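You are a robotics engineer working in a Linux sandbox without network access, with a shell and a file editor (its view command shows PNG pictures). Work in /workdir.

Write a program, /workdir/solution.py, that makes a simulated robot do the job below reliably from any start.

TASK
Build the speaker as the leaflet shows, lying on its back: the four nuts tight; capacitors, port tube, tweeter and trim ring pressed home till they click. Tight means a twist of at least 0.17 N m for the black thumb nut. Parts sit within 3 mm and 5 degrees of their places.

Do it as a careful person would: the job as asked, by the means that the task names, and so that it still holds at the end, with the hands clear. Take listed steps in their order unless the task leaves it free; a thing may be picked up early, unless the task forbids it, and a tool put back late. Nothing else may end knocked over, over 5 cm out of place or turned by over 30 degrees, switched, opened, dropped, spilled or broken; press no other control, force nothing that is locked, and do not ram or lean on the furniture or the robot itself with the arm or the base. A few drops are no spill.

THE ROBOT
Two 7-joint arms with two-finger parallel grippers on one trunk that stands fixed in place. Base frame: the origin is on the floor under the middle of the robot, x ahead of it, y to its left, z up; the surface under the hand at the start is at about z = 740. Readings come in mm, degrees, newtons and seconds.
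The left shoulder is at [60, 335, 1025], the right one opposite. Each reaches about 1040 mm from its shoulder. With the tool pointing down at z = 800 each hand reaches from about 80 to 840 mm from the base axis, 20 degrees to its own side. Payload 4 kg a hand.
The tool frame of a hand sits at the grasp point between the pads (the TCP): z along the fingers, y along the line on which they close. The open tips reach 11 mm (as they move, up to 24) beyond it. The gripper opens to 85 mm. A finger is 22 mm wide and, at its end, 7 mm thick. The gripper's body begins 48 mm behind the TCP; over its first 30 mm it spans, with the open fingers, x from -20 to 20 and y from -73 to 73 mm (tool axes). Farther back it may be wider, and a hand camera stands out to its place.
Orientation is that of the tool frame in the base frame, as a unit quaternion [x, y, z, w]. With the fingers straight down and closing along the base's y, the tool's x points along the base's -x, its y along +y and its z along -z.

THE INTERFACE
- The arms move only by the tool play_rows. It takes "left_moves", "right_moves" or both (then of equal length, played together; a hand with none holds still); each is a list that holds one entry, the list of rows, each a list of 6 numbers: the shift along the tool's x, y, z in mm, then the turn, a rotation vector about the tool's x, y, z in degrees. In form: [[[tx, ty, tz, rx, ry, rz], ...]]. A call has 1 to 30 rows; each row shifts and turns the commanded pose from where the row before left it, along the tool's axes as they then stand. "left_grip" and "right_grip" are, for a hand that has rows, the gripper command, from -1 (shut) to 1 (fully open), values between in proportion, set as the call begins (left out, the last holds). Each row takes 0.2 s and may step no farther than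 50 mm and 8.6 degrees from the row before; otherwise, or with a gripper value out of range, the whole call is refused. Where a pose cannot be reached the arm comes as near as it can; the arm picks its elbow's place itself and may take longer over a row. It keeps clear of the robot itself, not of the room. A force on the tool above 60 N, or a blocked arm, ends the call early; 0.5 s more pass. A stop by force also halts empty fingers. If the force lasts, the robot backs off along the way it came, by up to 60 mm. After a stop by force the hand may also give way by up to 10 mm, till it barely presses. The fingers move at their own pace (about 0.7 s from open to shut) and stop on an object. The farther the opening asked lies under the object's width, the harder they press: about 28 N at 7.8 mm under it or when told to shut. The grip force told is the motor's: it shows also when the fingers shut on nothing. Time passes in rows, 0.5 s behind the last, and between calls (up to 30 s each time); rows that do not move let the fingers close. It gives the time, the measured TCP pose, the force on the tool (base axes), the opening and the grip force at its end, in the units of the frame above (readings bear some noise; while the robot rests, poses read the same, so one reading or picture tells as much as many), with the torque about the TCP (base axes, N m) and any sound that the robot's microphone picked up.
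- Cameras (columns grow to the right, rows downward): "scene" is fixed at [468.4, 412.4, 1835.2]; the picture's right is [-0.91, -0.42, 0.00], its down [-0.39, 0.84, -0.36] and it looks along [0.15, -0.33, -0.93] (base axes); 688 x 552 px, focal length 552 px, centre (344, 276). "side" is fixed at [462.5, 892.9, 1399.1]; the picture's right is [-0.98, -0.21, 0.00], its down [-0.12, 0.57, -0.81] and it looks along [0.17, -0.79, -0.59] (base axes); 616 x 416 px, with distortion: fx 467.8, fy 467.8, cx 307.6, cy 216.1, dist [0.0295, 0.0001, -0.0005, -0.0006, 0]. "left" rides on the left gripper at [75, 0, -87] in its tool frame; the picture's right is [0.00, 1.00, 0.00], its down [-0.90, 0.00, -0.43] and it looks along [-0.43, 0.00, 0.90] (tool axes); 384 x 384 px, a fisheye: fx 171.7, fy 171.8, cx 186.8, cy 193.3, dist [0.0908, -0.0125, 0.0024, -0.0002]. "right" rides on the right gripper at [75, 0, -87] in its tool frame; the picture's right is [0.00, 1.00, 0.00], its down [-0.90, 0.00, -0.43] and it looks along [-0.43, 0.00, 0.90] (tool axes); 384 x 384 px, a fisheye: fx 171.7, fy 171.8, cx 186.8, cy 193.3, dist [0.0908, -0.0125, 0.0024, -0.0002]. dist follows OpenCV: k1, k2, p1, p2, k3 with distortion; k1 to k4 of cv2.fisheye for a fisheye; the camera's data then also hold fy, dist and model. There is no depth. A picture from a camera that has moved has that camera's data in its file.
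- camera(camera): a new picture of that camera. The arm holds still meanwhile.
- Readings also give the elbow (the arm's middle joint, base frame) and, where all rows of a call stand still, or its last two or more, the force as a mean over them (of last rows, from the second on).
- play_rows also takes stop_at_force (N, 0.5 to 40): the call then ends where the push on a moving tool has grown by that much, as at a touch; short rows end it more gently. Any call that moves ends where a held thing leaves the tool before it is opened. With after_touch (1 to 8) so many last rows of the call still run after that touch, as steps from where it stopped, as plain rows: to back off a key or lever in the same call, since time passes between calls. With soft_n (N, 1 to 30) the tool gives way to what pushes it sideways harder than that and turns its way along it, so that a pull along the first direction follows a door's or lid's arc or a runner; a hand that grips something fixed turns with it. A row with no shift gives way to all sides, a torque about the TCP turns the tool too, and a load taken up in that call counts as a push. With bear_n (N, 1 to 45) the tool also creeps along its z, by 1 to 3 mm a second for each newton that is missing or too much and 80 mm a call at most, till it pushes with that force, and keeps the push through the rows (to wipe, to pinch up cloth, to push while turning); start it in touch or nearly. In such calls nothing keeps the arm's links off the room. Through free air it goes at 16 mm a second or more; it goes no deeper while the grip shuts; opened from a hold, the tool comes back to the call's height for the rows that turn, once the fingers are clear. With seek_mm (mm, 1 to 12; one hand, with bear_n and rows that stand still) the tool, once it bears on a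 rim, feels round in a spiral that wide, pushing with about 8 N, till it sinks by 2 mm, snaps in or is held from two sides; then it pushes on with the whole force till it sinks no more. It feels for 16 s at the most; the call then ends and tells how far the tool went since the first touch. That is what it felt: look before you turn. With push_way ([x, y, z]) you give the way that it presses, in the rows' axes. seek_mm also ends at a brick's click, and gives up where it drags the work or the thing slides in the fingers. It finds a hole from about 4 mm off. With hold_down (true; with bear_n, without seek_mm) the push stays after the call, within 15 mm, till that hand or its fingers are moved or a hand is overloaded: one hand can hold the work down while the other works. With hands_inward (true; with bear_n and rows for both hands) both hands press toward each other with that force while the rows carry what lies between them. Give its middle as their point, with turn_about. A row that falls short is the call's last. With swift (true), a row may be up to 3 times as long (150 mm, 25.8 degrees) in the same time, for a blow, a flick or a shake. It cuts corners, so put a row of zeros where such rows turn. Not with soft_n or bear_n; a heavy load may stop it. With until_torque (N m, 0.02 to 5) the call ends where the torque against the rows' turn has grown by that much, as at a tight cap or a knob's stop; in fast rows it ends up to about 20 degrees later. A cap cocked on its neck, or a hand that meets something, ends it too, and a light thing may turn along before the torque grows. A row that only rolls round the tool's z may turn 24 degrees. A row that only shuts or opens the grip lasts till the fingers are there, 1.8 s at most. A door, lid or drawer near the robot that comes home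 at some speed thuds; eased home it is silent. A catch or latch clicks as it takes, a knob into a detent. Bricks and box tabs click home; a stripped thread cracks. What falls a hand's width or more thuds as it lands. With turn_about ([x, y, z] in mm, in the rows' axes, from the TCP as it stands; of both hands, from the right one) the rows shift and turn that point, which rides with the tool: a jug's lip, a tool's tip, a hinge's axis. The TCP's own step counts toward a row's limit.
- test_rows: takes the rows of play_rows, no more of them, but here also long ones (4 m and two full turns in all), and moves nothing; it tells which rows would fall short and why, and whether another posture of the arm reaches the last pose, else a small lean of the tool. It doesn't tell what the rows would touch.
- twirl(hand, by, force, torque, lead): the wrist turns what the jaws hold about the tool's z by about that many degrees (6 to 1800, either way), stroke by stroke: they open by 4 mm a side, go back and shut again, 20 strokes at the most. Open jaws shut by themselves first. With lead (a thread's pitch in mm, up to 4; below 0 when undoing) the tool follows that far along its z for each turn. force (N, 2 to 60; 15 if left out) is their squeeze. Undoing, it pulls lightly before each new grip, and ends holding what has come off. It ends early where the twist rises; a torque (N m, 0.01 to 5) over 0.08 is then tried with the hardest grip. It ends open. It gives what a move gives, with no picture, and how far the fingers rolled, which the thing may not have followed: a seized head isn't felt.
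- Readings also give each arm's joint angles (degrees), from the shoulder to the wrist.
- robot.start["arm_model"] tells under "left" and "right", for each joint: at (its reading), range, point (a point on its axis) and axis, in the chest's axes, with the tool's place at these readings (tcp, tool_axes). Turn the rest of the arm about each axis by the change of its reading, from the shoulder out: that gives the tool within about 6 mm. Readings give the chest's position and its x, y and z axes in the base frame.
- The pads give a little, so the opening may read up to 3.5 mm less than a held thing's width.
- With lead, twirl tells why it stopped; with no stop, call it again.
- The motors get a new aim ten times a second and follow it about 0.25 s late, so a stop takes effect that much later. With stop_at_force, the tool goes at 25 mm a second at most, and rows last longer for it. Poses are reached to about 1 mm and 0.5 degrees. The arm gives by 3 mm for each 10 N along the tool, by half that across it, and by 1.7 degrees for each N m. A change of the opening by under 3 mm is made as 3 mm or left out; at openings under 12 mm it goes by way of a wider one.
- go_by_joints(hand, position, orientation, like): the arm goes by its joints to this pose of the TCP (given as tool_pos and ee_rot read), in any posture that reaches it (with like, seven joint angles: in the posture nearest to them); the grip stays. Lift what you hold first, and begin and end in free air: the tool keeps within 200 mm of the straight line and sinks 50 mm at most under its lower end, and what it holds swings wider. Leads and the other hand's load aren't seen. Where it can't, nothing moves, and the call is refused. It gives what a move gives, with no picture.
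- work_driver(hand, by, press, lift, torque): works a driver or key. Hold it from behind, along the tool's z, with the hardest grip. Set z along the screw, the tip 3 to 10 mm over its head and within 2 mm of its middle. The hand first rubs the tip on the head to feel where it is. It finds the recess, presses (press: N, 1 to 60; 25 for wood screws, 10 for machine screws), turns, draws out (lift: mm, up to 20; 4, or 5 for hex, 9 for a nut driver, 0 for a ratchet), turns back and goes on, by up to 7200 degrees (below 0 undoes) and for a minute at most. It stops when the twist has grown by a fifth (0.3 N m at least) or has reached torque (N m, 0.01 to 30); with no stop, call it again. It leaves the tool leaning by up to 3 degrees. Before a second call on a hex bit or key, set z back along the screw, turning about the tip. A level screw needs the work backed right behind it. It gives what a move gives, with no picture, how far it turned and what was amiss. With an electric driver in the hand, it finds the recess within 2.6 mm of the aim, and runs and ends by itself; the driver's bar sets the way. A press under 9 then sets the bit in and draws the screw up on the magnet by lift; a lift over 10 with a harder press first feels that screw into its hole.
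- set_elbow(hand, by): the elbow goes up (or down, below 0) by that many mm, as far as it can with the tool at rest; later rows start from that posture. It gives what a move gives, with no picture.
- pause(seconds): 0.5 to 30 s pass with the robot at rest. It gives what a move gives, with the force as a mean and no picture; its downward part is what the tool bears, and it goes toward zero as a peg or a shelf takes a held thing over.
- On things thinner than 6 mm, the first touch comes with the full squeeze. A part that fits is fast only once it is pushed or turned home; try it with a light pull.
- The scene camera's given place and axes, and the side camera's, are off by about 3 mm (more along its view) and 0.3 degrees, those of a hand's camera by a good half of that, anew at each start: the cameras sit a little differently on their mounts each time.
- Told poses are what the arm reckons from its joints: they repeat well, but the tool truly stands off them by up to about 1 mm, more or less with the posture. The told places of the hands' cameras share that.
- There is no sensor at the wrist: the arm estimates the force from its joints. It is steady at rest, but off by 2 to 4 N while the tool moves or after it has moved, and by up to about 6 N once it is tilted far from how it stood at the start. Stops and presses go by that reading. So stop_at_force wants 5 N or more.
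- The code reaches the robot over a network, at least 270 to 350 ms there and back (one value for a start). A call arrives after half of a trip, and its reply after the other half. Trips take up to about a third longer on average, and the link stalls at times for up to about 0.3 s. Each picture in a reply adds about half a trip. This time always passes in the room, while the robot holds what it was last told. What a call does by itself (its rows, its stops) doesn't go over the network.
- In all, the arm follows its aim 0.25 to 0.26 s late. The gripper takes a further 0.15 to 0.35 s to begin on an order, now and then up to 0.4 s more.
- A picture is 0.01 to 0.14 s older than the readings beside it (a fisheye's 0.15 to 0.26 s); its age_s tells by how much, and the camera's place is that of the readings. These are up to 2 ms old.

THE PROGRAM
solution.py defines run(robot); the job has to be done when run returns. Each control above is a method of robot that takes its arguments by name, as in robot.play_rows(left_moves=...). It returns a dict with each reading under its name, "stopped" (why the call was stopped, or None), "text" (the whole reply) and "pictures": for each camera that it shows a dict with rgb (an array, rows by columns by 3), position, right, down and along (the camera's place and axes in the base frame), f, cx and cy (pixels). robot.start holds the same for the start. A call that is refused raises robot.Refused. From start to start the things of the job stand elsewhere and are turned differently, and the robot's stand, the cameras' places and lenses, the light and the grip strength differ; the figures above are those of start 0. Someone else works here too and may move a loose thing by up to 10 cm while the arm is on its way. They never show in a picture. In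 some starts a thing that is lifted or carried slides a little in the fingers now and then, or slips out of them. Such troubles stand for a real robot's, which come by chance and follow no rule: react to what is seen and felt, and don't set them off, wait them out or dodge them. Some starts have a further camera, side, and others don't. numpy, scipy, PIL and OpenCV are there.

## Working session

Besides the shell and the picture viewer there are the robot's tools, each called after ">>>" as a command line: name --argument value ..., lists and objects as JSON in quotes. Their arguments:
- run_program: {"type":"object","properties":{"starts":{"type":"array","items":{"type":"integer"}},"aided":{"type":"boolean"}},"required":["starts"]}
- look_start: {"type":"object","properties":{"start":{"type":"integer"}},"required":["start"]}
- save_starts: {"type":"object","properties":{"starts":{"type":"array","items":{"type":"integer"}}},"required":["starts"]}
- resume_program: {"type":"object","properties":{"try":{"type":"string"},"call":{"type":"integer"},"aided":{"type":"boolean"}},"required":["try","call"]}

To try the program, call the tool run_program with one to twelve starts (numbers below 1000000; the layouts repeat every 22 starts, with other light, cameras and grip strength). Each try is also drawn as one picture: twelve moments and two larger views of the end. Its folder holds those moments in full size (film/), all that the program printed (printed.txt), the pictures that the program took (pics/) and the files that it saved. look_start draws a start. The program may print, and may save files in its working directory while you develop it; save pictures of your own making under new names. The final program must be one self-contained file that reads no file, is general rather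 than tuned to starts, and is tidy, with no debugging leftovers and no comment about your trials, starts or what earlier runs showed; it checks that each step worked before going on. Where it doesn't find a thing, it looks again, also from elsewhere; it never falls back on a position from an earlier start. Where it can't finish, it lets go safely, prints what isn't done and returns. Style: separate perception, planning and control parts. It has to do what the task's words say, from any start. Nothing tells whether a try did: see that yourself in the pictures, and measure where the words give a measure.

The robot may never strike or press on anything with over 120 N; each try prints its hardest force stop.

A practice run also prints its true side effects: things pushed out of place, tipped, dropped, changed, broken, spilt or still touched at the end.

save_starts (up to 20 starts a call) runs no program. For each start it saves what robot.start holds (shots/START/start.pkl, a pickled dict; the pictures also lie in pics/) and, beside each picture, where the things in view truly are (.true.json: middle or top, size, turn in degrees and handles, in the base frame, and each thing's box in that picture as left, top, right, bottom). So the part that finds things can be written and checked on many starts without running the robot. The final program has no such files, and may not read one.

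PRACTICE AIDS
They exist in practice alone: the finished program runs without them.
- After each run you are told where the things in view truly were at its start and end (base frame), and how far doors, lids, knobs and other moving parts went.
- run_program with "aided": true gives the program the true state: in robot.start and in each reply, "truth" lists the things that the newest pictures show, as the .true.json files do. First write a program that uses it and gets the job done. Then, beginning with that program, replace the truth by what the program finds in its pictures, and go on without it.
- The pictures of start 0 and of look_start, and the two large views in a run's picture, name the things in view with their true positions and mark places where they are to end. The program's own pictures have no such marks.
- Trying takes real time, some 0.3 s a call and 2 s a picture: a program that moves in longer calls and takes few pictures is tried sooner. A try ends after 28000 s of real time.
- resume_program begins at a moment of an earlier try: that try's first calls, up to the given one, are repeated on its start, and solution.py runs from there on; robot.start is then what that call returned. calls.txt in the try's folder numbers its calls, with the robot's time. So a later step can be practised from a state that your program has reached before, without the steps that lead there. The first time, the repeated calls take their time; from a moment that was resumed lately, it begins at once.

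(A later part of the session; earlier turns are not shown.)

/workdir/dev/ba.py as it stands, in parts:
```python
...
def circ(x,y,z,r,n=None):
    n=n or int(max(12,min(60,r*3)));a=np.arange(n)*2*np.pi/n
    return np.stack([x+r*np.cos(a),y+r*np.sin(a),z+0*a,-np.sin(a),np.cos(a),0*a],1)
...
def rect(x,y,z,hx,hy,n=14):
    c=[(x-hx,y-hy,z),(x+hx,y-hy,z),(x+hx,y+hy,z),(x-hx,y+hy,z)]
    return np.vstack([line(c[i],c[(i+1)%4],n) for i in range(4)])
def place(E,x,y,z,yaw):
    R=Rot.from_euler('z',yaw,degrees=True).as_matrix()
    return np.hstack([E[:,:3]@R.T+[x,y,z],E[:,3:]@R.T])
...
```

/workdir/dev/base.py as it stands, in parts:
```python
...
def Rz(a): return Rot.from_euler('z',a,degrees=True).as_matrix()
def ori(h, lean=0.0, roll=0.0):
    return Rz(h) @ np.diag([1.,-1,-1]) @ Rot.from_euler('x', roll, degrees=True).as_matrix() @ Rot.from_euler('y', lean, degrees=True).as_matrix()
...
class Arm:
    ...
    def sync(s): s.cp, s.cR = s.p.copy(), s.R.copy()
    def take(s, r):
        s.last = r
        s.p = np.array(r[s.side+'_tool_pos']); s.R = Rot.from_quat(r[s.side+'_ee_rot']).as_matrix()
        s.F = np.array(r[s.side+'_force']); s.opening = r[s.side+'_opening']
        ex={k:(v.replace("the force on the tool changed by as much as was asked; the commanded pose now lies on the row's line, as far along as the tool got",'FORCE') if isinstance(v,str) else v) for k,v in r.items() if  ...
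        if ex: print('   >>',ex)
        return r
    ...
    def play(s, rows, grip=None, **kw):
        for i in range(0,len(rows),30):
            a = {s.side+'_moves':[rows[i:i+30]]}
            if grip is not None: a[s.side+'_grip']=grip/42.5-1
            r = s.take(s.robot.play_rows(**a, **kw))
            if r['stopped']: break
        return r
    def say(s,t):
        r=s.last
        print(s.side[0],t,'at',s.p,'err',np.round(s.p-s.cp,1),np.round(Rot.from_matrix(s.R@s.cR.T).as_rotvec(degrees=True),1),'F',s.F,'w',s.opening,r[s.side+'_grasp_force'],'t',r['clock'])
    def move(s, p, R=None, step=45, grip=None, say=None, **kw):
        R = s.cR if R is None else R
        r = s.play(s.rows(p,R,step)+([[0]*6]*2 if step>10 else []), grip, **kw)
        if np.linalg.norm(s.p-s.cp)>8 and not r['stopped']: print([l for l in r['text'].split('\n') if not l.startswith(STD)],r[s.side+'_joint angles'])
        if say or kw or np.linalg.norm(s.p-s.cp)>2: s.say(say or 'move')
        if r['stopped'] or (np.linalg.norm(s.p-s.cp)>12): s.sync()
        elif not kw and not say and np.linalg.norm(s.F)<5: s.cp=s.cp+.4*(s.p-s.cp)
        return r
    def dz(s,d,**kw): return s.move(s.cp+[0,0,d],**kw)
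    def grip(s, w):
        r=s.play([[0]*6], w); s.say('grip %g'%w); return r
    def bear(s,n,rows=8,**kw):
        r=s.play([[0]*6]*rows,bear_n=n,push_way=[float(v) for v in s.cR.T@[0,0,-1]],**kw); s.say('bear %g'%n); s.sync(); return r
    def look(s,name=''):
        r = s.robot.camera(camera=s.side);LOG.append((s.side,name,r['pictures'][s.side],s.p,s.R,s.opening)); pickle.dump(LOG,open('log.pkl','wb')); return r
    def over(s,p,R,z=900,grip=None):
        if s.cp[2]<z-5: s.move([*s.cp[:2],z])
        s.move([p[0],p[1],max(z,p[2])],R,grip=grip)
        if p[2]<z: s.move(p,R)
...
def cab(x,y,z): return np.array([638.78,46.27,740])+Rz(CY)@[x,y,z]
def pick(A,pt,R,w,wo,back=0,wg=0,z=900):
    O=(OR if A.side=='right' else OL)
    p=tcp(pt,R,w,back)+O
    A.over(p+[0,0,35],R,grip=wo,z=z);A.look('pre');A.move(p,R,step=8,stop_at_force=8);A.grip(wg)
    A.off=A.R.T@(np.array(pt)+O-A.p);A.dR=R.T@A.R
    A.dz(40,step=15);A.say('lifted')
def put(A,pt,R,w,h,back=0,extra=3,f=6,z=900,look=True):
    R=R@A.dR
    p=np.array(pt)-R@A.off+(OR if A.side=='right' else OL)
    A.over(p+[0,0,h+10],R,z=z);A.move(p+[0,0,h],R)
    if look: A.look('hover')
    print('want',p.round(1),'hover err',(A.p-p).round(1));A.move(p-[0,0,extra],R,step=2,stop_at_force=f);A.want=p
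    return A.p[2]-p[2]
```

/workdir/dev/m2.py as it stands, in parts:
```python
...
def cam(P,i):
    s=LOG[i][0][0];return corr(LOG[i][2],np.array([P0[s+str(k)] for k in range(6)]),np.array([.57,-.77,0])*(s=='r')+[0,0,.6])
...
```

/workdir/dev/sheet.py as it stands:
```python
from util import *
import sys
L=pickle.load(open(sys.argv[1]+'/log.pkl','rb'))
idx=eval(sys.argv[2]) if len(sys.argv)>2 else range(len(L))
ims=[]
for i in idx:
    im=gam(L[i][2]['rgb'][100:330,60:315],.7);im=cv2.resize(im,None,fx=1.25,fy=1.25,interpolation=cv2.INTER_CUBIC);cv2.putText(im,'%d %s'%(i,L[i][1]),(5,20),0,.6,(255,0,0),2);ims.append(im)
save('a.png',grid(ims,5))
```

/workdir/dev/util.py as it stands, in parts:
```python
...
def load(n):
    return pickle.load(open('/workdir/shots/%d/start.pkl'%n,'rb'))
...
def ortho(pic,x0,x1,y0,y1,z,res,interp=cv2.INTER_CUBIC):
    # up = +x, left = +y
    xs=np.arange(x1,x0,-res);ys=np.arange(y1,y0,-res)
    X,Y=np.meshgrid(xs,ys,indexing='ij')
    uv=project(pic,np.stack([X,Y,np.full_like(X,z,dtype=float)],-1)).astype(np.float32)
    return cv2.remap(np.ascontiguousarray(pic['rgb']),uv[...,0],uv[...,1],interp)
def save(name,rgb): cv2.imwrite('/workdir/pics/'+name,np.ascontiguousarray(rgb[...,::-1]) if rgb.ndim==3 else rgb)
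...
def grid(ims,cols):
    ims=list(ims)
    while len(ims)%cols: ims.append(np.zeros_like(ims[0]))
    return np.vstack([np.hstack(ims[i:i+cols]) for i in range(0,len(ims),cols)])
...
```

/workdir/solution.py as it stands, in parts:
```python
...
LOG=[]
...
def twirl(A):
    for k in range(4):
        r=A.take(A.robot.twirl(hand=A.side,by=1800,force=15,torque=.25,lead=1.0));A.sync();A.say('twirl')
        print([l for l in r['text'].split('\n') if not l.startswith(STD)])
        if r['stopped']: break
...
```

```bash
cd /workdir; cat runs/008*/printed.txt | sed 's/  */ /g' | cut -c1-450 | head -70
```

```text
BAFFLE
 >> {'stopped': 'stopped in row 5 (left hand): FORCE'}
l move at [658.7 328.8 786.8] err [ 0.5 -0.2 9.3] [ 0. 0. -0.3] F [2.1 0.9 2. ] w 48.8 0.4 t 319.6
l grip 0 at [659. 328.7 789.5] err [ 0.3 -0.1 2.7] [-0. -0.2 -0. ] F [0.5 1.4 3.5] w 0.0 18.0 t 321.2
 >> {'stopped': 'stopped in row 3 (left hand): the held thing left the tool; the commanded pose is now the measured one'}
l move at [658.9 328.7 813.4] err [ 0.2 -0.1 -13.4] [-0.1 -0.1 0. ] F [ 2.2 1.8 -1.5] w 0.0 22.5 t 322.5
l lifted at [658.9 328.7 813.4] err [0. 0. 0.] [0. 0. 0.] F [ 2.2 1.8 -1.5] w 0.0 22.5 t 322.5
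want [639.7 39.3 850.5] hover err [ 0.1 -0.3 24.4]
l move at [640. 39.3 847.9] err [0.3 0. 0.4] [-0. 0.2 -0.2] F [ 1.6 0.3 -0.5] w 0.0 22.6 t 333.7
l grip 48 at [640.1 39.3 848.3] err [0.4 0. 0.8] [-0. 0.2 0.3] F [ 1.9 1.6 -0.2] w 48.5 0.1 t 335.7
NUT
l move at [522.7 221.2 767.4] err [-0.3 0.2 0. ] [0.2 0. 0.1] F [ 1.7 1.8 -0.1] w 45.6 0.1 t 348.0
l grip 0 at [522.4 221.2 767.3] err [-0.6 0.2 -0.1] [0.2 0. 0.1] F [ 1.6 1.8 -0.1] w 23.2 28.0 t 349.9
l lifted at [523.1 221.1 807.1] err [ 0.1 0.1 -0.2] [0.2 0. 0.1] F [ 1.3 1.7 -2.1] w 23.2 27.6 t 351.7
want [573.9 157.7 862.3] hover err [-0.1 -0.4 5.9]
 >> {'stopped': 'stopped in row 4 (left hand): FORCE'}
l move at [574. 157.6 864.8] err [ 0.1 -0.1 10.5] [-0.2 -0. -0.3] F [ 1.4 1.9 -1.1] w 23.2 27.4 t 362.1
 >> {'fingers rolled': 930.0, 'strokes': 6}
l twirl at [572.3 157.1 861.7] err [0. 0. 0.] [0. 0. 0.] F [2.3 0.3 0.2] w 35.1 0.0 t 426.2
['fingers rolled: 930.0', 'strokes: 6']
 >> {'fingers rolled': 900.0, 'strokes': 6}
l twirl at [573.1 157.3 859.4] err [0. 0. 0.] [0. 0. 0.] F [0.6 1.6 0.7] w 35.1 0.0 t 497.2
['fingers rolled: 900.0', 'strokes: 6']
 >> {'stopped': 'the twist at the wrist rose to the torque asked for', 'fingers rolled': 515.0, 'strokes': 5}
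l twirl at [573.1 157.8 857.7] err [0. 0. 0.] [0. 0. 0.] F [ 1.1 0. -1.9] w 35.5 0.1 t 550.0
['fingers rolled: 515.0', 'strokes: 5', 'stopped: the twist at the wrist rose to the torque asked for']
NUT
l move at [518.5 369.1 767.6] err [0.5 0.1 0.2] [0. 0. 0.1] F [ 0.6 0.5 -0.6] w 45.2 0.1 t 561.3
l grip 0 at [518.5 369.2 767.5] err [0.5 0.2 0.1] [0. 0. 0.1] F [ 0.5 0.6 -0.6] w 23.2 27.5 t 563.4
l lifted at [518.7 368.9 807.3] err [ 0.4 -0.1 -0. ] [ 0. -0.2 0.1] F [1.6 0. 0. ] w 23.2 27.6 t 565.2
want [699.9 160.7 862.5] hover err [-0.1 0.5 6.3]
 >> {'stopped': 'stopped in row 8 (left hand): FORCE'}
l move at [699.8 160.6 860.3] err [-0.1 -0.1 5.8] [-0.1 -0.2 -0.1] F [ 1.2 1.9 -0.1] w 23.2 27.7 t 576.2
 >> {'the left tool went since the first touch': [-2.5, 0.3, -1.0]}
l bear 8 at [697.2 160.9 859.6] err [-2.6 0.3 -0.7] [-0.1 -0.5 -0.9] F [ 4.2 -1.7 5.3] w 23.2 27.2 t 594.1
 >> {'fingers rolled': 910.0, 'strokes': 6}
l twirl at [697.1 161. 856.5] err [0. 0. 0.] [0. 0. 0.] F [ 0.9 0.5 -1.1] w 35.1 0.0 t 656.8
['fingers rolled: 910.0', 'strokes: 6']
 >> {'fingers rolled': 900.0, 'strokes': 6}
l twirl at [696.6 161.4 854.3] err [0. 0. 0.] [0. 0. 0.] F [ 1.6 0.9 -0.6] w 35.1 0.0 t 729.1
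['fingers rolled: 900.0', 'strokes: 6']
 >> {'stopped': 'the twist at the wrist rose to the torque asked for', 'fingers rolled': 335.0, 'strokes': 4}
l twirl at [697. 161.6 854.2] err [0. 0. 0.] [0. 0. 0.] F [1.2 0.8 0.2] w 35.5 0.0 t 769.0
['fingers rolled: 335.0', 'strokes: 4', 'stopped: the twist at the wrist rose to the torque asked for']
TW
l move at [775.3 386.1 784.2] err [-0.4 -0.4 -0. ] [-0.1 0.2 0.1] F [ 1.4 0.5 -1.1] w 70.5 0.1 t 782.3
l grip 0 at [775.3 386.1 784.4] err [-0.4 -0.4 0.2] [0. 0.2 0.1] F [ 1.1 0.3 -0.6] w 51.1 28.1 t 784.4
l lifted at [775.5 386.4 824.6] err [-0.1 -0.1 0.2] [0. 0.2 0.1] F [ 1.2 -0.1 -2.9] w 51.1 28.1 t 786.2
want [634.2 6.8 849.4] hover err [ 0.6 -0.2 26.3]
l move at [634.4 7. 845.7] err [ 0.2 0.2 -0.7] [ 0.1 -0.1 0.1] F [ 0.2 1.7 -2.6] w 51.1 27.8 t 798.2
 >> {'the left tool went since the first touch': [0.7, 1.4, -0.4]}
l bear 28 at [635.6 7.5 818.3] err [ 1.4 0.7 -28.1] [-0.5 -0.4 -0.3] F [ 0. -0.3 6.1] w 51.1 27.7 t 817.8
l grip 62 at [635.6 7.5 818.4] err [0. 0. 0.1] [0. 0. 0.] F [ 0.1 -0.1 -0.8] w 62.3 0.2 t 819.6
l move at [634.6 8.6 852. ] err [-1. 1.1 -6.3] [0.5 0.3 0.4] F [-0.1 -0.4 -0.5] w 62.3 0.0 t 821.0
PORT
l move at [635.3 7.7 896.4] err [ 0.1 -0.2 -3.6] [0.5 0.3 0.4] F [ 0.8 1.4 -2. ] w 62.3 0.1 t 822.9
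l move at [866.8 427.3 899.1] err [-3.1 2.4 -0.9] [0.6 0.5 0.5] F [-0.1 0.5 -1.3] w 59.3 0.1 t 826.4
l move at [867.2 426.1 843.3] err [-2.7 1.2 -0.5] [0.5 0.5 0.4] F [ 0.8 1.1 -1. ] w 59.3 0.0 t 827.9
l move at [867.8 426.3 808.2] err [-2.1 1.4 -0.6] [0.6 0.5 0.5] F [1.2 1.5 0.1] w 59.3 0.1 t 830.6
l grip 0 at [867.8 426.2 808.5] err [-2.1 1.3 -0.3] [0.5 0.5 0.4] F [1.2 1.5 0. ] w 38.8 27.6 t 832.8
l move at [867.9 426. 848.2] err [-2. 1.1 -0.6] [0.5 0.5 0.4] F [ 1.3 0.1 -0.6] w 38.8 27.5 t 834.6
l lifted at [867.9 426. 848.2] err [-1.2 0.7 -0.4] [0.5 0.5 0.4] F [ 1.3 0.1 -0.6] w 38.8 27.5 t 834.6
l move at [633.5 -44.3 917.2] err [ 2.5 -1.6 -2.8] [0.4 0.3 0.6] F [ 0.4 0.1 -0.6] w 38.8 28.1 t 839.8
l move at [632.7 -43.7 909.6] err [ 1.7 -1. -0.9] [0.4 0.3 0.6] F [ 0.7 0.3 -2.1] w 38.8 27.6 t 841.2
want [631. -42.7 850.5] hover err [ 1. 0.2 49.6]
l move at [632.2 -42. 845.8] err [ 1.2 0.7 -1.7] [0.4 0.3 0.6] F [ 1.1 0.8 -0.4] w 38.8 27.2 t 849.4
 >> {'stopped': 'stopped in row 2 (left hand): it sank and bears again, or is held from two sides; the commanded pose is now the measured one', 'the left tool went since the first touch': [-4.0, 5.0, -9.8]}
l bear 28 at [629.1 -37.5 830.7] err [ -1.9 5.2 -16.8] [-3.7 -0.2 -0.6] F [-0.6 2.6 0.7] w 38.8 27.6 t 859.5
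l grip 50 at [629.5 -38.3 831.4] err [ 0.4 -0.8 0.7] [ 0.1 -0.5 0.2] F [2.8 1.5 0. ] w 50.0 0.0 t 861.1
WOOFER
```

```bash
cd /workdir/dev; ls -l --time-style=full-iso ../runs/008_start0/ ../solution.py| head; python3 -c "
from m2 import *
def baf(P,i): return place(np.vstack([rect(0,0,0,130,80,25),circ(-55,0,0,43.7),circ(42,0,0,19.3),circ(96,0,0,15.3)]),P['x'],P['y'],766,P['a'])
ims=[]
for run,idx in (('007',[12,17,20,28,29]),('008',[0,3,4,9,14,17,25])):
  L=pickle.load(open('../runs/%s_start0/log.pkl'%run,'rb'))
  n=len(LOG);LOG+=[(l[0],None,l[2]) for l in L]
  for i in idx:
    im=ortho(cam(0,n+i),535,785,186,486,766,.8)
    cv2.rectangle(im,(int(20/.8),int((785-725)/.8)),(int(280/.8),int((785-565)/.8)),(255,0,0));cv2.putText(im,run+' %d %s'%(i,L[i][1]),(5,20),0,.6,(255,0,0),2);ims.append(im)
save('a.png',grid(ims,4))
"
```

```text
-rw-r--r-- 1 agent agent 6593 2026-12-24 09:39:42.793933192 +0000 ../solution.py

../runs/008_start0/:
total 15612
-rw-r--r-- 1 agent agent     6326 1970-01-01 00:00:00.000000000 +0000 calls.txt
drwxr-xr-x 2 agent agent     4096 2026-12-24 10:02:47.786269113 +0000 film
-rw-r--r-- 1 agent agent  1328564 1970-01-01 00:00:00.000000000 +0000 film.png
-rw-r--r-- 1 agent agent 14619323 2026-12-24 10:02:18.898267894 +0000 log.pkl
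drwxr-xr-x 2 agent agent     4096 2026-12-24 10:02:18.885364384 +0000 pics
-rw-r--r-- 1 agent agent     7475 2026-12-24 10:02:17.230267824 +0000 printed.txt
```

View /workdir/pics/a.png

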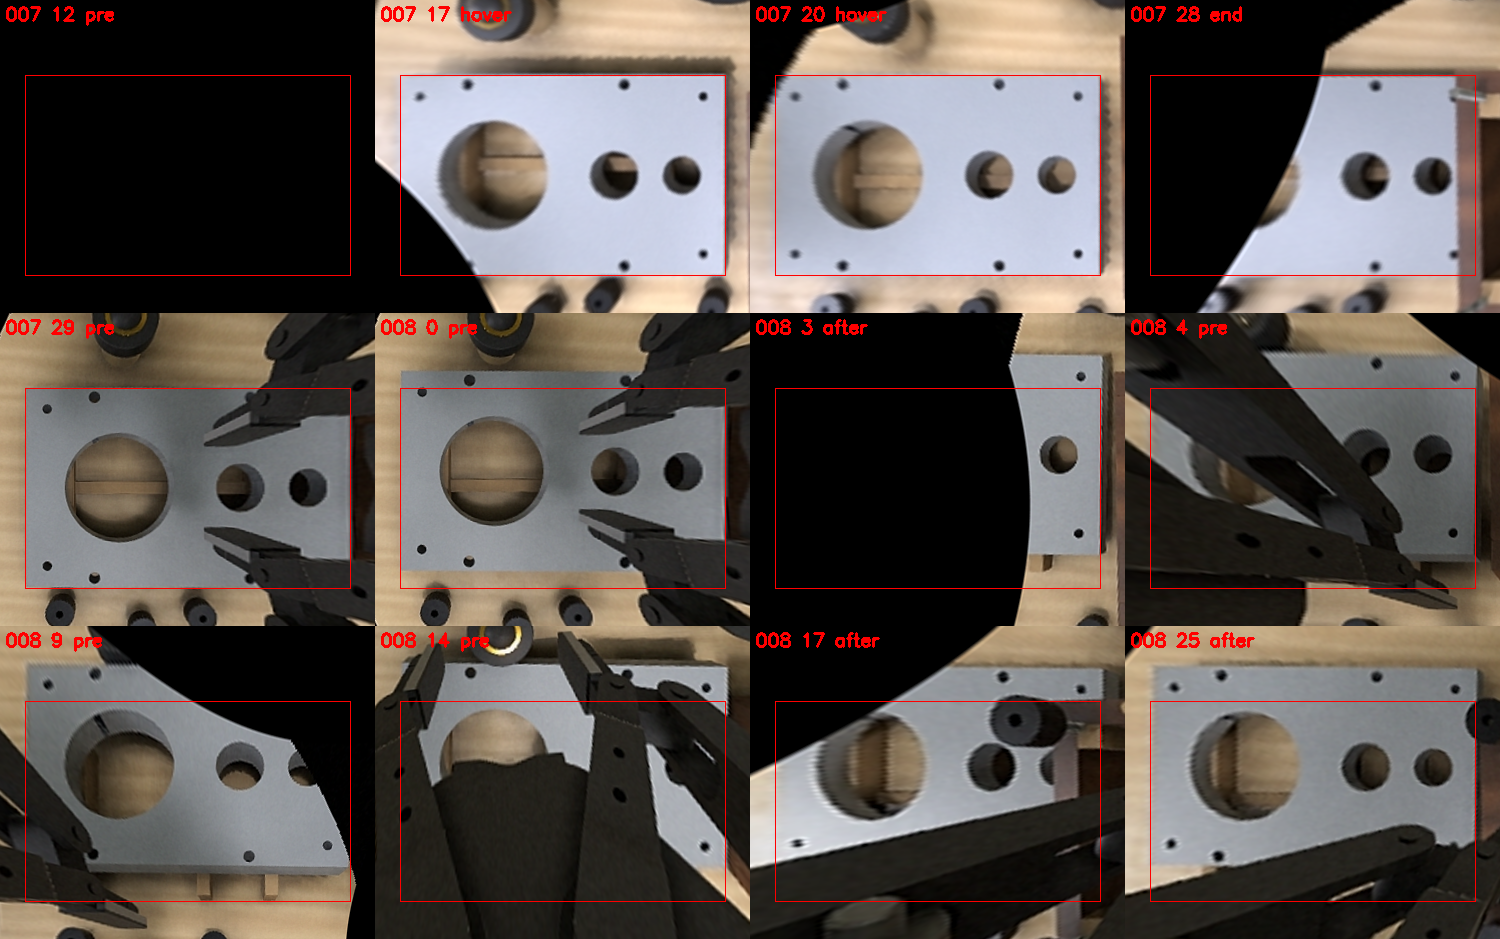

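```bash
cd /workdir; python3 - <<'E'
s=open('dev/base.py').read()
s=s.replace("if r['stopped'] or (np.linalg.norm(s.p-s.cp)>12): s.sync()","if r['stopped'] or (np.linalg.norm(s.p-s.cp)>4 and not kw): s.sync()")
s=s.replace("s.cp=s.cp+.4*(s.p-s.cp)","s.cp=s.cp+.4*(s.p-s.cp);s.cR=s.cR@Rot.from_rotvec(.4*Rot.from_matrix(s.cR.T@s.R).as_rotvec()).as_matrix()")
open('dev/base.py','w').write(s)
E
cat dev/base.py - > solution.py <<'E'
import time
def run(robot):
    L=Arm(robot,'left');R=Arm(robot,'right')
    print('BAFFLE',time.time())
    pick(L,np.array([658.2,335.7,740])+Rz(-90.1)@[6.75,0,15.5],ori(0),39,50)
    if put(L,cab(6.75,0,76.5),ori(CY+90),39,24,z=890)>2: L.bear(12,seek_mm=4,rows=2)
    L.look('down');L.grip(48);L.dz(50);L.look('after')
    for c,h in (((523,221),(-113,-63)),):
        print('NUT',time.time())
        pick(L,[*c,744],ori(-90),23,45)
        put(L,cab(*h,95+4),ori(140),23,6,extra=8)
        L.look('down')
        for k in range(7):
            r=L.play([[0,0,0,0,0,24]]*13,grip=19,until_torque=.2);L.say('turn %s %s'%(r['left_torque'],r['left_joint angles']))
            if r['stopped']: break
            r=L.play([[0]*6]*3+[[0,0,0,0,0,-24]]*13+[[0,0,.87,0,0,0]],grip=31);L.say('back')
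            L.grip(19)
        r=L.take(robot.twirl(hand='left',by=360,force=15,torque=.25,lead=1.0));L.sync();L.say('twirl')
        L.dz(30);L.look('after')
    print('TW',time.time())
    pick(L,[781,387,740+25],ori(5,15),52,70)
    if put(L,cab(42,0,87+3),ori(-30,15),52,26,z=900)>8: print('high');L.bear(8,seek_mm=4,rows=2)
    L.look('down');L.dz(-15,step=2,stop_at_force=30);L.grip(62);L.dz(40,say='up');L.look('after')
    print('PORT',time.time())
    pick(L,[879.4,425.7,740+51],ori(5,25),39,60)
    if put(L,cab(96,0,87+6),ori(-30,25),39,50,z=920)>8: print('high');L.bear(8,seek_mm=4,rows=2)
    L.look('down');L.dz(-15,step=2,stop_at_force=30);L.grip(50);L.dz(40,say='up');L.look('after')
    print('WOOFER',time.time())
    pick(L,[829.9,198.4,740+46],ori(-10,18),21,40,z=920)
    if put(L,cab(-55,0,87+1),ori(-25,18),21,55,z=920)>3: L.bear(10,seek_mm=4,rows=2)
    L.look('down');L.grip(35);L.dz(50);L.look('after')
    L.over([430,420,1000],ori(-90))
    print('RING',time.time())
    pick(R,[817.9,-226-52,740+5],ori(0,18),14,35)
    put(R,cab(-55,0,87+5)+Rz(35)@[0,-52,0],ori(35,18),14,28)
    R.look('down');R.grip(22);R.dz(50);R.look('after')
    R.over([430,-420,1000],ori(90))
    L.over(cab(-55,0,87+40),ori(0),grip=85);L.look('pre');L.dz(-25,step=2,stop_at_force=6);L.dz(-18,step=2,stop_at_force=30);L.look('pressed');L.dz(60,say='up');L.look('after')
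    print(time.time())
E
```

```text
(no output)
```

>>> resume_program --try "runs/007_start0" --call 170 --aided true

```text
start 0: the program ran to its end; ended at 631 s after 133 calls; force stops 0; side effects: none; picture: runs/009_start0/film.png
truly, at the start (base frame, mm): speaker cabinet middle [640.0, 45.0, 787.0], turned -90.0 degrees; crossover board middle [686.0, -166.0, 750.0], turned -79.0 degrees; copper coil middle [650.0, -307.0, 748.0], turned -68.0 degrees; damping pad middle [576.0, -145.0, 752.0], turned -83.0 degrees; damping pad middle [589.0, -258.0, 752.0], turned -98.0 degrees; cross brace middle [626.0, -386.0, 755.0], turned -89.0 degrees; dowel middle [523.0, -184.0, 759.0], turned -91.0 degrees; dowel middle [522.0, -224.0, 759.0], turned -91.0 degrees; dowel middle [522.0, -264.0, 759.0], turned -91.0 degrees; speaker baffle middle [645.0, 336.0, 760.0], turned -90.0 degrees; woofer middle [830.0, 198.0, 773.0], turned -85.0 degrees; yellow capacitor middle [709.0, -297.0, 752.0], turned -87.0 degrees; yellow capacitor middle [727.0, -390.0, 752.0], turned -84.0 degrees; black thumb nut middle [534.0, 443.0, 747.0], turned -78.0 degrees; black thumb nut middle [518.0, 369.0, 747.0], turned -93.0 degrees; black thumb nut middle [523.0, 221.0, 747.0], turned -90.0 degrees
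truly, at the end (base frame, mm): speaker cabinet middle [639.0, 46.0, 787.0], turned -89.0 degrees; crossover board middle [639.0, -14.0, 763.0], turned -89.0 degrees; copper coil middle [650.0, -307.0, 748.0], turned -68.0 degrees; damping pad middle [667.0, 103.0, 761.0], turned -89.0 degrees; damping pad middle [612.0, 100.0, 761.0], turned -89.0 degrees; cross brace middle [626.0, -386.0, 755.0], turned -89.0 degrees; dowel middle [710.0, 122.0, 810.0], turned -74.0 degrees; dowel middle [712.0, -3.0, 810.0], turned -70.0 degrees; dowel middle [567.0, -5.0, 810.0], turned -57.0 degrees; speaker baffle middle [639.0, 47.0, 821.0], turned -89.0 degrees; woofer middle [638.0, 101.0, 815.0], turned -100.0 degrees; yellow capacitor middle [661.0, -22.0, 768.0], turned -88.0 degrees; yellow capacitor middle [617.0, -23.0, 768.0], turned -82.0 degrees; black thumb nut middle [534.0, 443.0, 747.0], turned -78.0 degrees; black thumb nut middle [518.0, 369.0, 747.0], turned -93.0 degrees; black thumb nut middle [574.0, 159.0, 834.0], turned 117.0 degrees
 0.2  0.2 49. ] [ 0.  -0.  -0.2] F [-0.2  0.7  0.9] w 38.4 28.1 t 535.5
high
   >> {'stopped': 'stopped in row 2 (left hand): it sank and bears again, or is held from two sides; the commanded pose is now the measured one', 'the left tool went since the first touch': [2.0, 0.6, -43.6]}
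l bear 8 at [633.7 -44.6 855.8] err [  1.9   0.6 -43.5] [-1.5 -0.1 -0.1] F [ 0.5  1.5 -0.6] w 38.8 28.0 t 544.0
   >> {'heard': 'snap'}
['heard: snap'] [28.2, 45.7, -9.3, 81.9, 16.8, 27.1, -16.2]
l move at [633.6 -44.8 853.7] err [-0.1 -0.2 12.9] [ 0.4 -0.9 -0.2] F [-6.5  5.2 15.6] w 38.8 27.3 t 546.8
l grip 50 at [633.6 -47.2 854.4] err [-0.1 -2.6 13.6] [ 0.4 -1.  -0.6] F [ 2.5 -2.3 -1. ] w 49.2 0.1 t 549.3
l up at [634.1 -45.3 880.5] err [ 0.4 -0.7 -0.3] [-0.  -0.1 -0. ] F [0.6 0.4 0.4] w 49.6 0.1 t 550.7
WOOFER 1798107126.0316534
l move at [823.2 199.9 808.4] err [0.6 0.2 0.1] [ 0.   0.3 -0.1] F [0.3 1.2 0.5] w 39.5 0.0 t 559.6
l grip 0 at [823.1 199.7 808.4] err [0.5 0.  0.1] [-0.   0.2 -0.1] F [0.  1.2 0.4] w 22.0 28.4 t 561.2
l lifted at [823.2 199.9 847.4] err [ 0.6  0.2 -0.9] [ 0.   0.3 -0.1] F [ 1.8  0.9 -4.8] w 22.0 27.5 t 563.0
want [631.7 104.3 850.4] hover err [-0.4  0.1 55.5]
l move at [632.2 104.1 850.3] err [ 0.5 -0.2  2.9] [ 0.1 -0.  -0. ] F [-0.5  1.2  0.1] w 22.0 27.6 t 577.2
l grip 35 at [631.7 104.4 850.5] err [-0.   0.1  3.1] [ 0.   0.1 -0.2] F [0.7 1.3 0.2] w 35.5 0.1 t 579.9
RING 1798107162.236661
r move at [ 810.2 -278.9  766.9] err [-0.8 -0.1 -0.5] [ 0.1 -0.1 -0.1] F [ 0.5 -0.3  0.1] w 34.8 0.1 t 594.0
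r grip 0 at [ 810.1 -278.9  767.1] err [-0.9 -0.1 -0.3] [ 0.1 -0.1  0. ] F [ 0.7 -0.4  0.1] w 15.2 27.9 t 595.6
r lifted at [ 810.4 -278.9  807.8] err [-0.3 -0.1  0.2] [ 0.1 -0.   0. ] F [1.  0.  0.7] w 15.2 28.1 t 597.4
want [661.6  53.  854.1] hover err [-0.2  0.  27.8]
   >> {'stopped': 'stopped in row 16 (right hand): FORCE'}
r move at [661.1  52.9 857.7] err [-0.5 -0.1  6.6] [0.2 0.1 0. ] F [1.1 1.3 2.4] w 15.2 27.7 t 609.8
r grip 22 at [661.   52.9 857.7] err [-0.1  0.   0. ] [0. 0. 0.] F [1.4 1.6 1.2] w 22.4 0.1 t 612.0
   >> {'stopped': 'stopped in row 11 (left hand): FORCE'}
l move at [637.8 101.4 853.2] err [-0.3 -0.1 10.8] [ 0.  -0.1  0.2] F [1.5 0.6 1.7] w 85.1 0.0 t 626.0
[] [24.9, 52.2, 6.9, 61.1, -4.2, 66.9, -19.8]
l move at [639.3 105.3 850.1] err [ 1.5  3.9 14.9] [ 1.5 -0.6  0.3] F [-5.4  4.1 19.7] w 86.8 2.3 t 628.6
l up at [638.7 101.8 895.7] err [0.9 0.4 0.5] [-0.2 -0.  -0. ] F [ 0.9  0.2 -0.3] w 85.1 0.0 t 630.8
1798107230.2442844
```

```bash
cd /workdir; cat runs/009*/printed.txt | sed 's/  */ /g' | cut -c1-250 | grep -v 'grip 19\|back' | head -42; cd dev; python3 sheet.py ../runs/009_start0
```

```text
BAFFLE 1798106636.3433926
l move at [658.5 328.3 777.6] err [ 0.3 -0.7 0.1] [0. 0. 0.2] F [ 1.3 1.4 -0.8] w 48.5 0.1 t 320.3
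l grip 0 at [658.8 328.4 778.1] err [ 0.6 -0.6 0.6] [0. 0. 0.3] F [ 1.2 1.1 -1.1] w 36.9 27.7 t 322.3
l lifted at [658.7 328.6 817.8] err [ 0.3 -0.2 0.2] [0. 0. 0.1] F [ 0.6 -0.1 -3.7] w 36.9 27.4 t 324.1
want [639.5 39. 839.1] hover err [ 0.1 0.3 23.9]
l move at [639.5 38.9 838.7] err [-0. -0.1 2.6] [ 0. -0.1 -0.1] F [-0.4 2.7 2.7] w 36.9 28.1 t 335.5
l grip 48 at [639.3 39. 838.9] err [-0.2 0. 2.8] [ 0. -0.1 0.1] F [ 2.8 2. -0.2] w 48.5 0.0 t 337.8
NUT 1798106675.4143977
l move at [522.6 220.8 767. ] err [-0.4 -0.2 -0.4] [-0. 0.2 -0. ] F [1.7 2.4 1.2] w 45.2 0.0 t 349.4
l grip 0 at [523.3 221.1 767.7] err [0.3 0.1 0.3] [-0. 0.2 -0. ] F [2.2 2.2 0.5] w 23.2 27.7 t 351.6
l lifted at [523. 221.1 807.2] err [ 0. 0.1 -0.1] [-0. 0.1 -0. ] F [ 1.5 1.5 -1.7] w 23.2 27.8 t 353.5
want [574. 158. 862.7] hover err [0.1 0.2 6.3]
 >> {'stopped': 'stopped in row 8 (left hand): FORCE'}
l move at [574.1 157.9 860.5] err [ 0.1 -0.1 5.8] [-0.1 -0.3 0. ] F [1.8 1.6 0.8] w 23.2 27.4 t 367.8
l turn [-0.56, -0.03, -0.01] [-12.8, 60.9, -68.9, 79.8, 56.6, 77.1, 114.5] at [574.1 158. 859.9] err [ 0. 0.1 -0.6] [-0.2 0.6 48. ] F [-0.8 1.8 -3.1] w 23.2 11.9 t 373.6
l turn [-0.31, -0.02, -0.08] [-11.8, 58.6, -64.5, 80.1, 53.3, 74.3, 116.3] at [574.5 158.2 859.1] err [ 0.4 0.3 -1.4] [-0.1 0.2 47.9] F [-0.2 -0.2 -0.6] w 23.2 13.1 t 387.2
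l turn [-0.3, 0.13, 0.01] [-13.4, 62.1, -71.1, 80.4, 58.9, 78.0, 113.1] at [574.5 158.5 858.1] err [ 0.4 0.6 -2.4] [-0.4 0.1 47.9] F [ 2.4 3.5 -1.4] w 23.2 12.2 t 401.7
l turn [-0.34, 0.11, -0.11] [-13.4, 62.4, -71.3, 80.3, 59.2, 78.3, 113.2] at [574.3 158.5 857.1] err [ 0.2 0.6 -3.4] [-0.2 0.2 47.7] F [ 0.6 2.4 -0.5] w 23.2 12.7 t 415.4
l turn [-0.4, 0.02, 0.0] [-13.5, 63.5, -72.8, 80.2, 60.6, 79.5, 112.3] at [574.5 158.5 856.3] err [ 0.4 0.6 -4.2] [ 0. 0.2 47.9] F [-0.3 3.1 1.1] w 23.2 12.7 t 429.6
l turn [-0.2, 0.15, -0.05] [-12.6, 60.9, -68.3, 80.3, 56.9, 76.4, 114.1] at [574.3 158.2 855.5] err [ 0.2 0.3 -5. ] [ 0. 0.2 47.9] F [ 0.6 0.5 -0.4] w 23.2 11.1 t 444.7
 >> {'stopped': 'stopped in row 13 (left hand): the torque grew by the amount asked; the commanded pose is now the measured one'}
l turn [-0.26, 0.19, -0.14] [-4.4, 49.6, -43.3, 80.9, 35.9, 63.4, 99.6] at [574.5 158.5 854.6] err [ 0.4 0.6 -5.9] [-0.3 0.1 75.6] F [1. 0.9 0.6] w 23.2 12.9 t 458.5
 >> {'stopped': 'the twist at the wrist rose to the torque asked for', 'fingers rolled': 2.0, 'strokes': 2}
l twirl at [574.5 158.6 854.4] err [0. 0. 0.] [0. 0. 0.] F [ 1.1 2.3 -0.5] w 35.1 0.0 t 470.4
TW 1798107023.8450694
l move at [775.6 386.8 784.1] err [-0.1 0.3 -0.1] [ 0.1 0.2 -0. ] F [ 1.2 0.9 -0.4] w 70.5 0.2 t 483.6
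l grip 0 at [775.6 386.3 784.6] err [-0.1 -0.2 0.4] [ 0. 0.1 -0. ] F [ 1.3 0.6 -0.7] w 51.7 27.3 t 485.8
l lifted at [775.8 386.6 824.4] err [0.1 0. 0.1] [ 0. 0. -0.] F [ 1.4 2.1 -2.2] w 51.7 28.2 t 487.6
want [634.6 6.8 849.6] hover err [ 0.5 0.5 26.3]
 >> {'stopped': 'stopped in row 7 (left hand): FORCE'}
l move at [635.2 6.4 871.4] err [ 0.6 -0.4 24.8] [-0.1 0.1 0.1] F [ 1.3 1.2 -1.2] w 51.7 28.0 t 497.9
high
 >> {'stopped': 'stopped in row 2 (left hand): it sank and bears again, or is held from two sides; the commanded pose is now the measured one', 'the left tool went since the first touch': [2.0, -0.4, -20.4]}
l bear 8 at [637.5 6.1 850.8] err [ 2.3 -0.3 -20.6] [-0.7 -1.6 -0. ] F [-0.3 0.1 1.1] w 51.7 28.2 t 505.5
[] [21.6, 47.8, -14.5, 75.0, 16.4, 41.9, -10.5]
l move at [637.5 6. 850.5] err [ 0. -0.1 14.7] [-0.1 -0.3 -0. ] F [-7.8 4.9 20.9] w 51.7 27.6 t 508.4
l grip 62 at [637.7 5.8 849.8] err [ 0.2 -0.3 14. ] [-0.2 -0.4 -0. ] F [ 0.9 1.1 -1.1] w 62.3 0.0 t 510.3
l up at [637.9 5.7 876.1] err [ 0.4 -0.4 0.3] [ 0.1 0.2 -0. ] F [ 1. 1.2 -1.7] w 62.3 0.1 t 511.7
PORT 1798107069.9821467
l move at [869.7 425.3 810.7] err [-0.2 0.4 -0.1] [ 0. -0.1 0.2] F [0.3 2.3 1.6] w 59.3 0.2 t 521.7
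l grip 0 at [869.9 424.3 811.3] err [-0. -0.6 0.5] [ 0. -0.1 0.2] F [0.2 1.4 0. ] w 38.8 28.1 t 523.1
l lifted at [869.9 424.6 850.7] err [-0. -0.2 -0.1] [ 0. -0.1 0.1] F [ 1.5 0.4 -1.2] w 38.8 28.1 t 524.9
```

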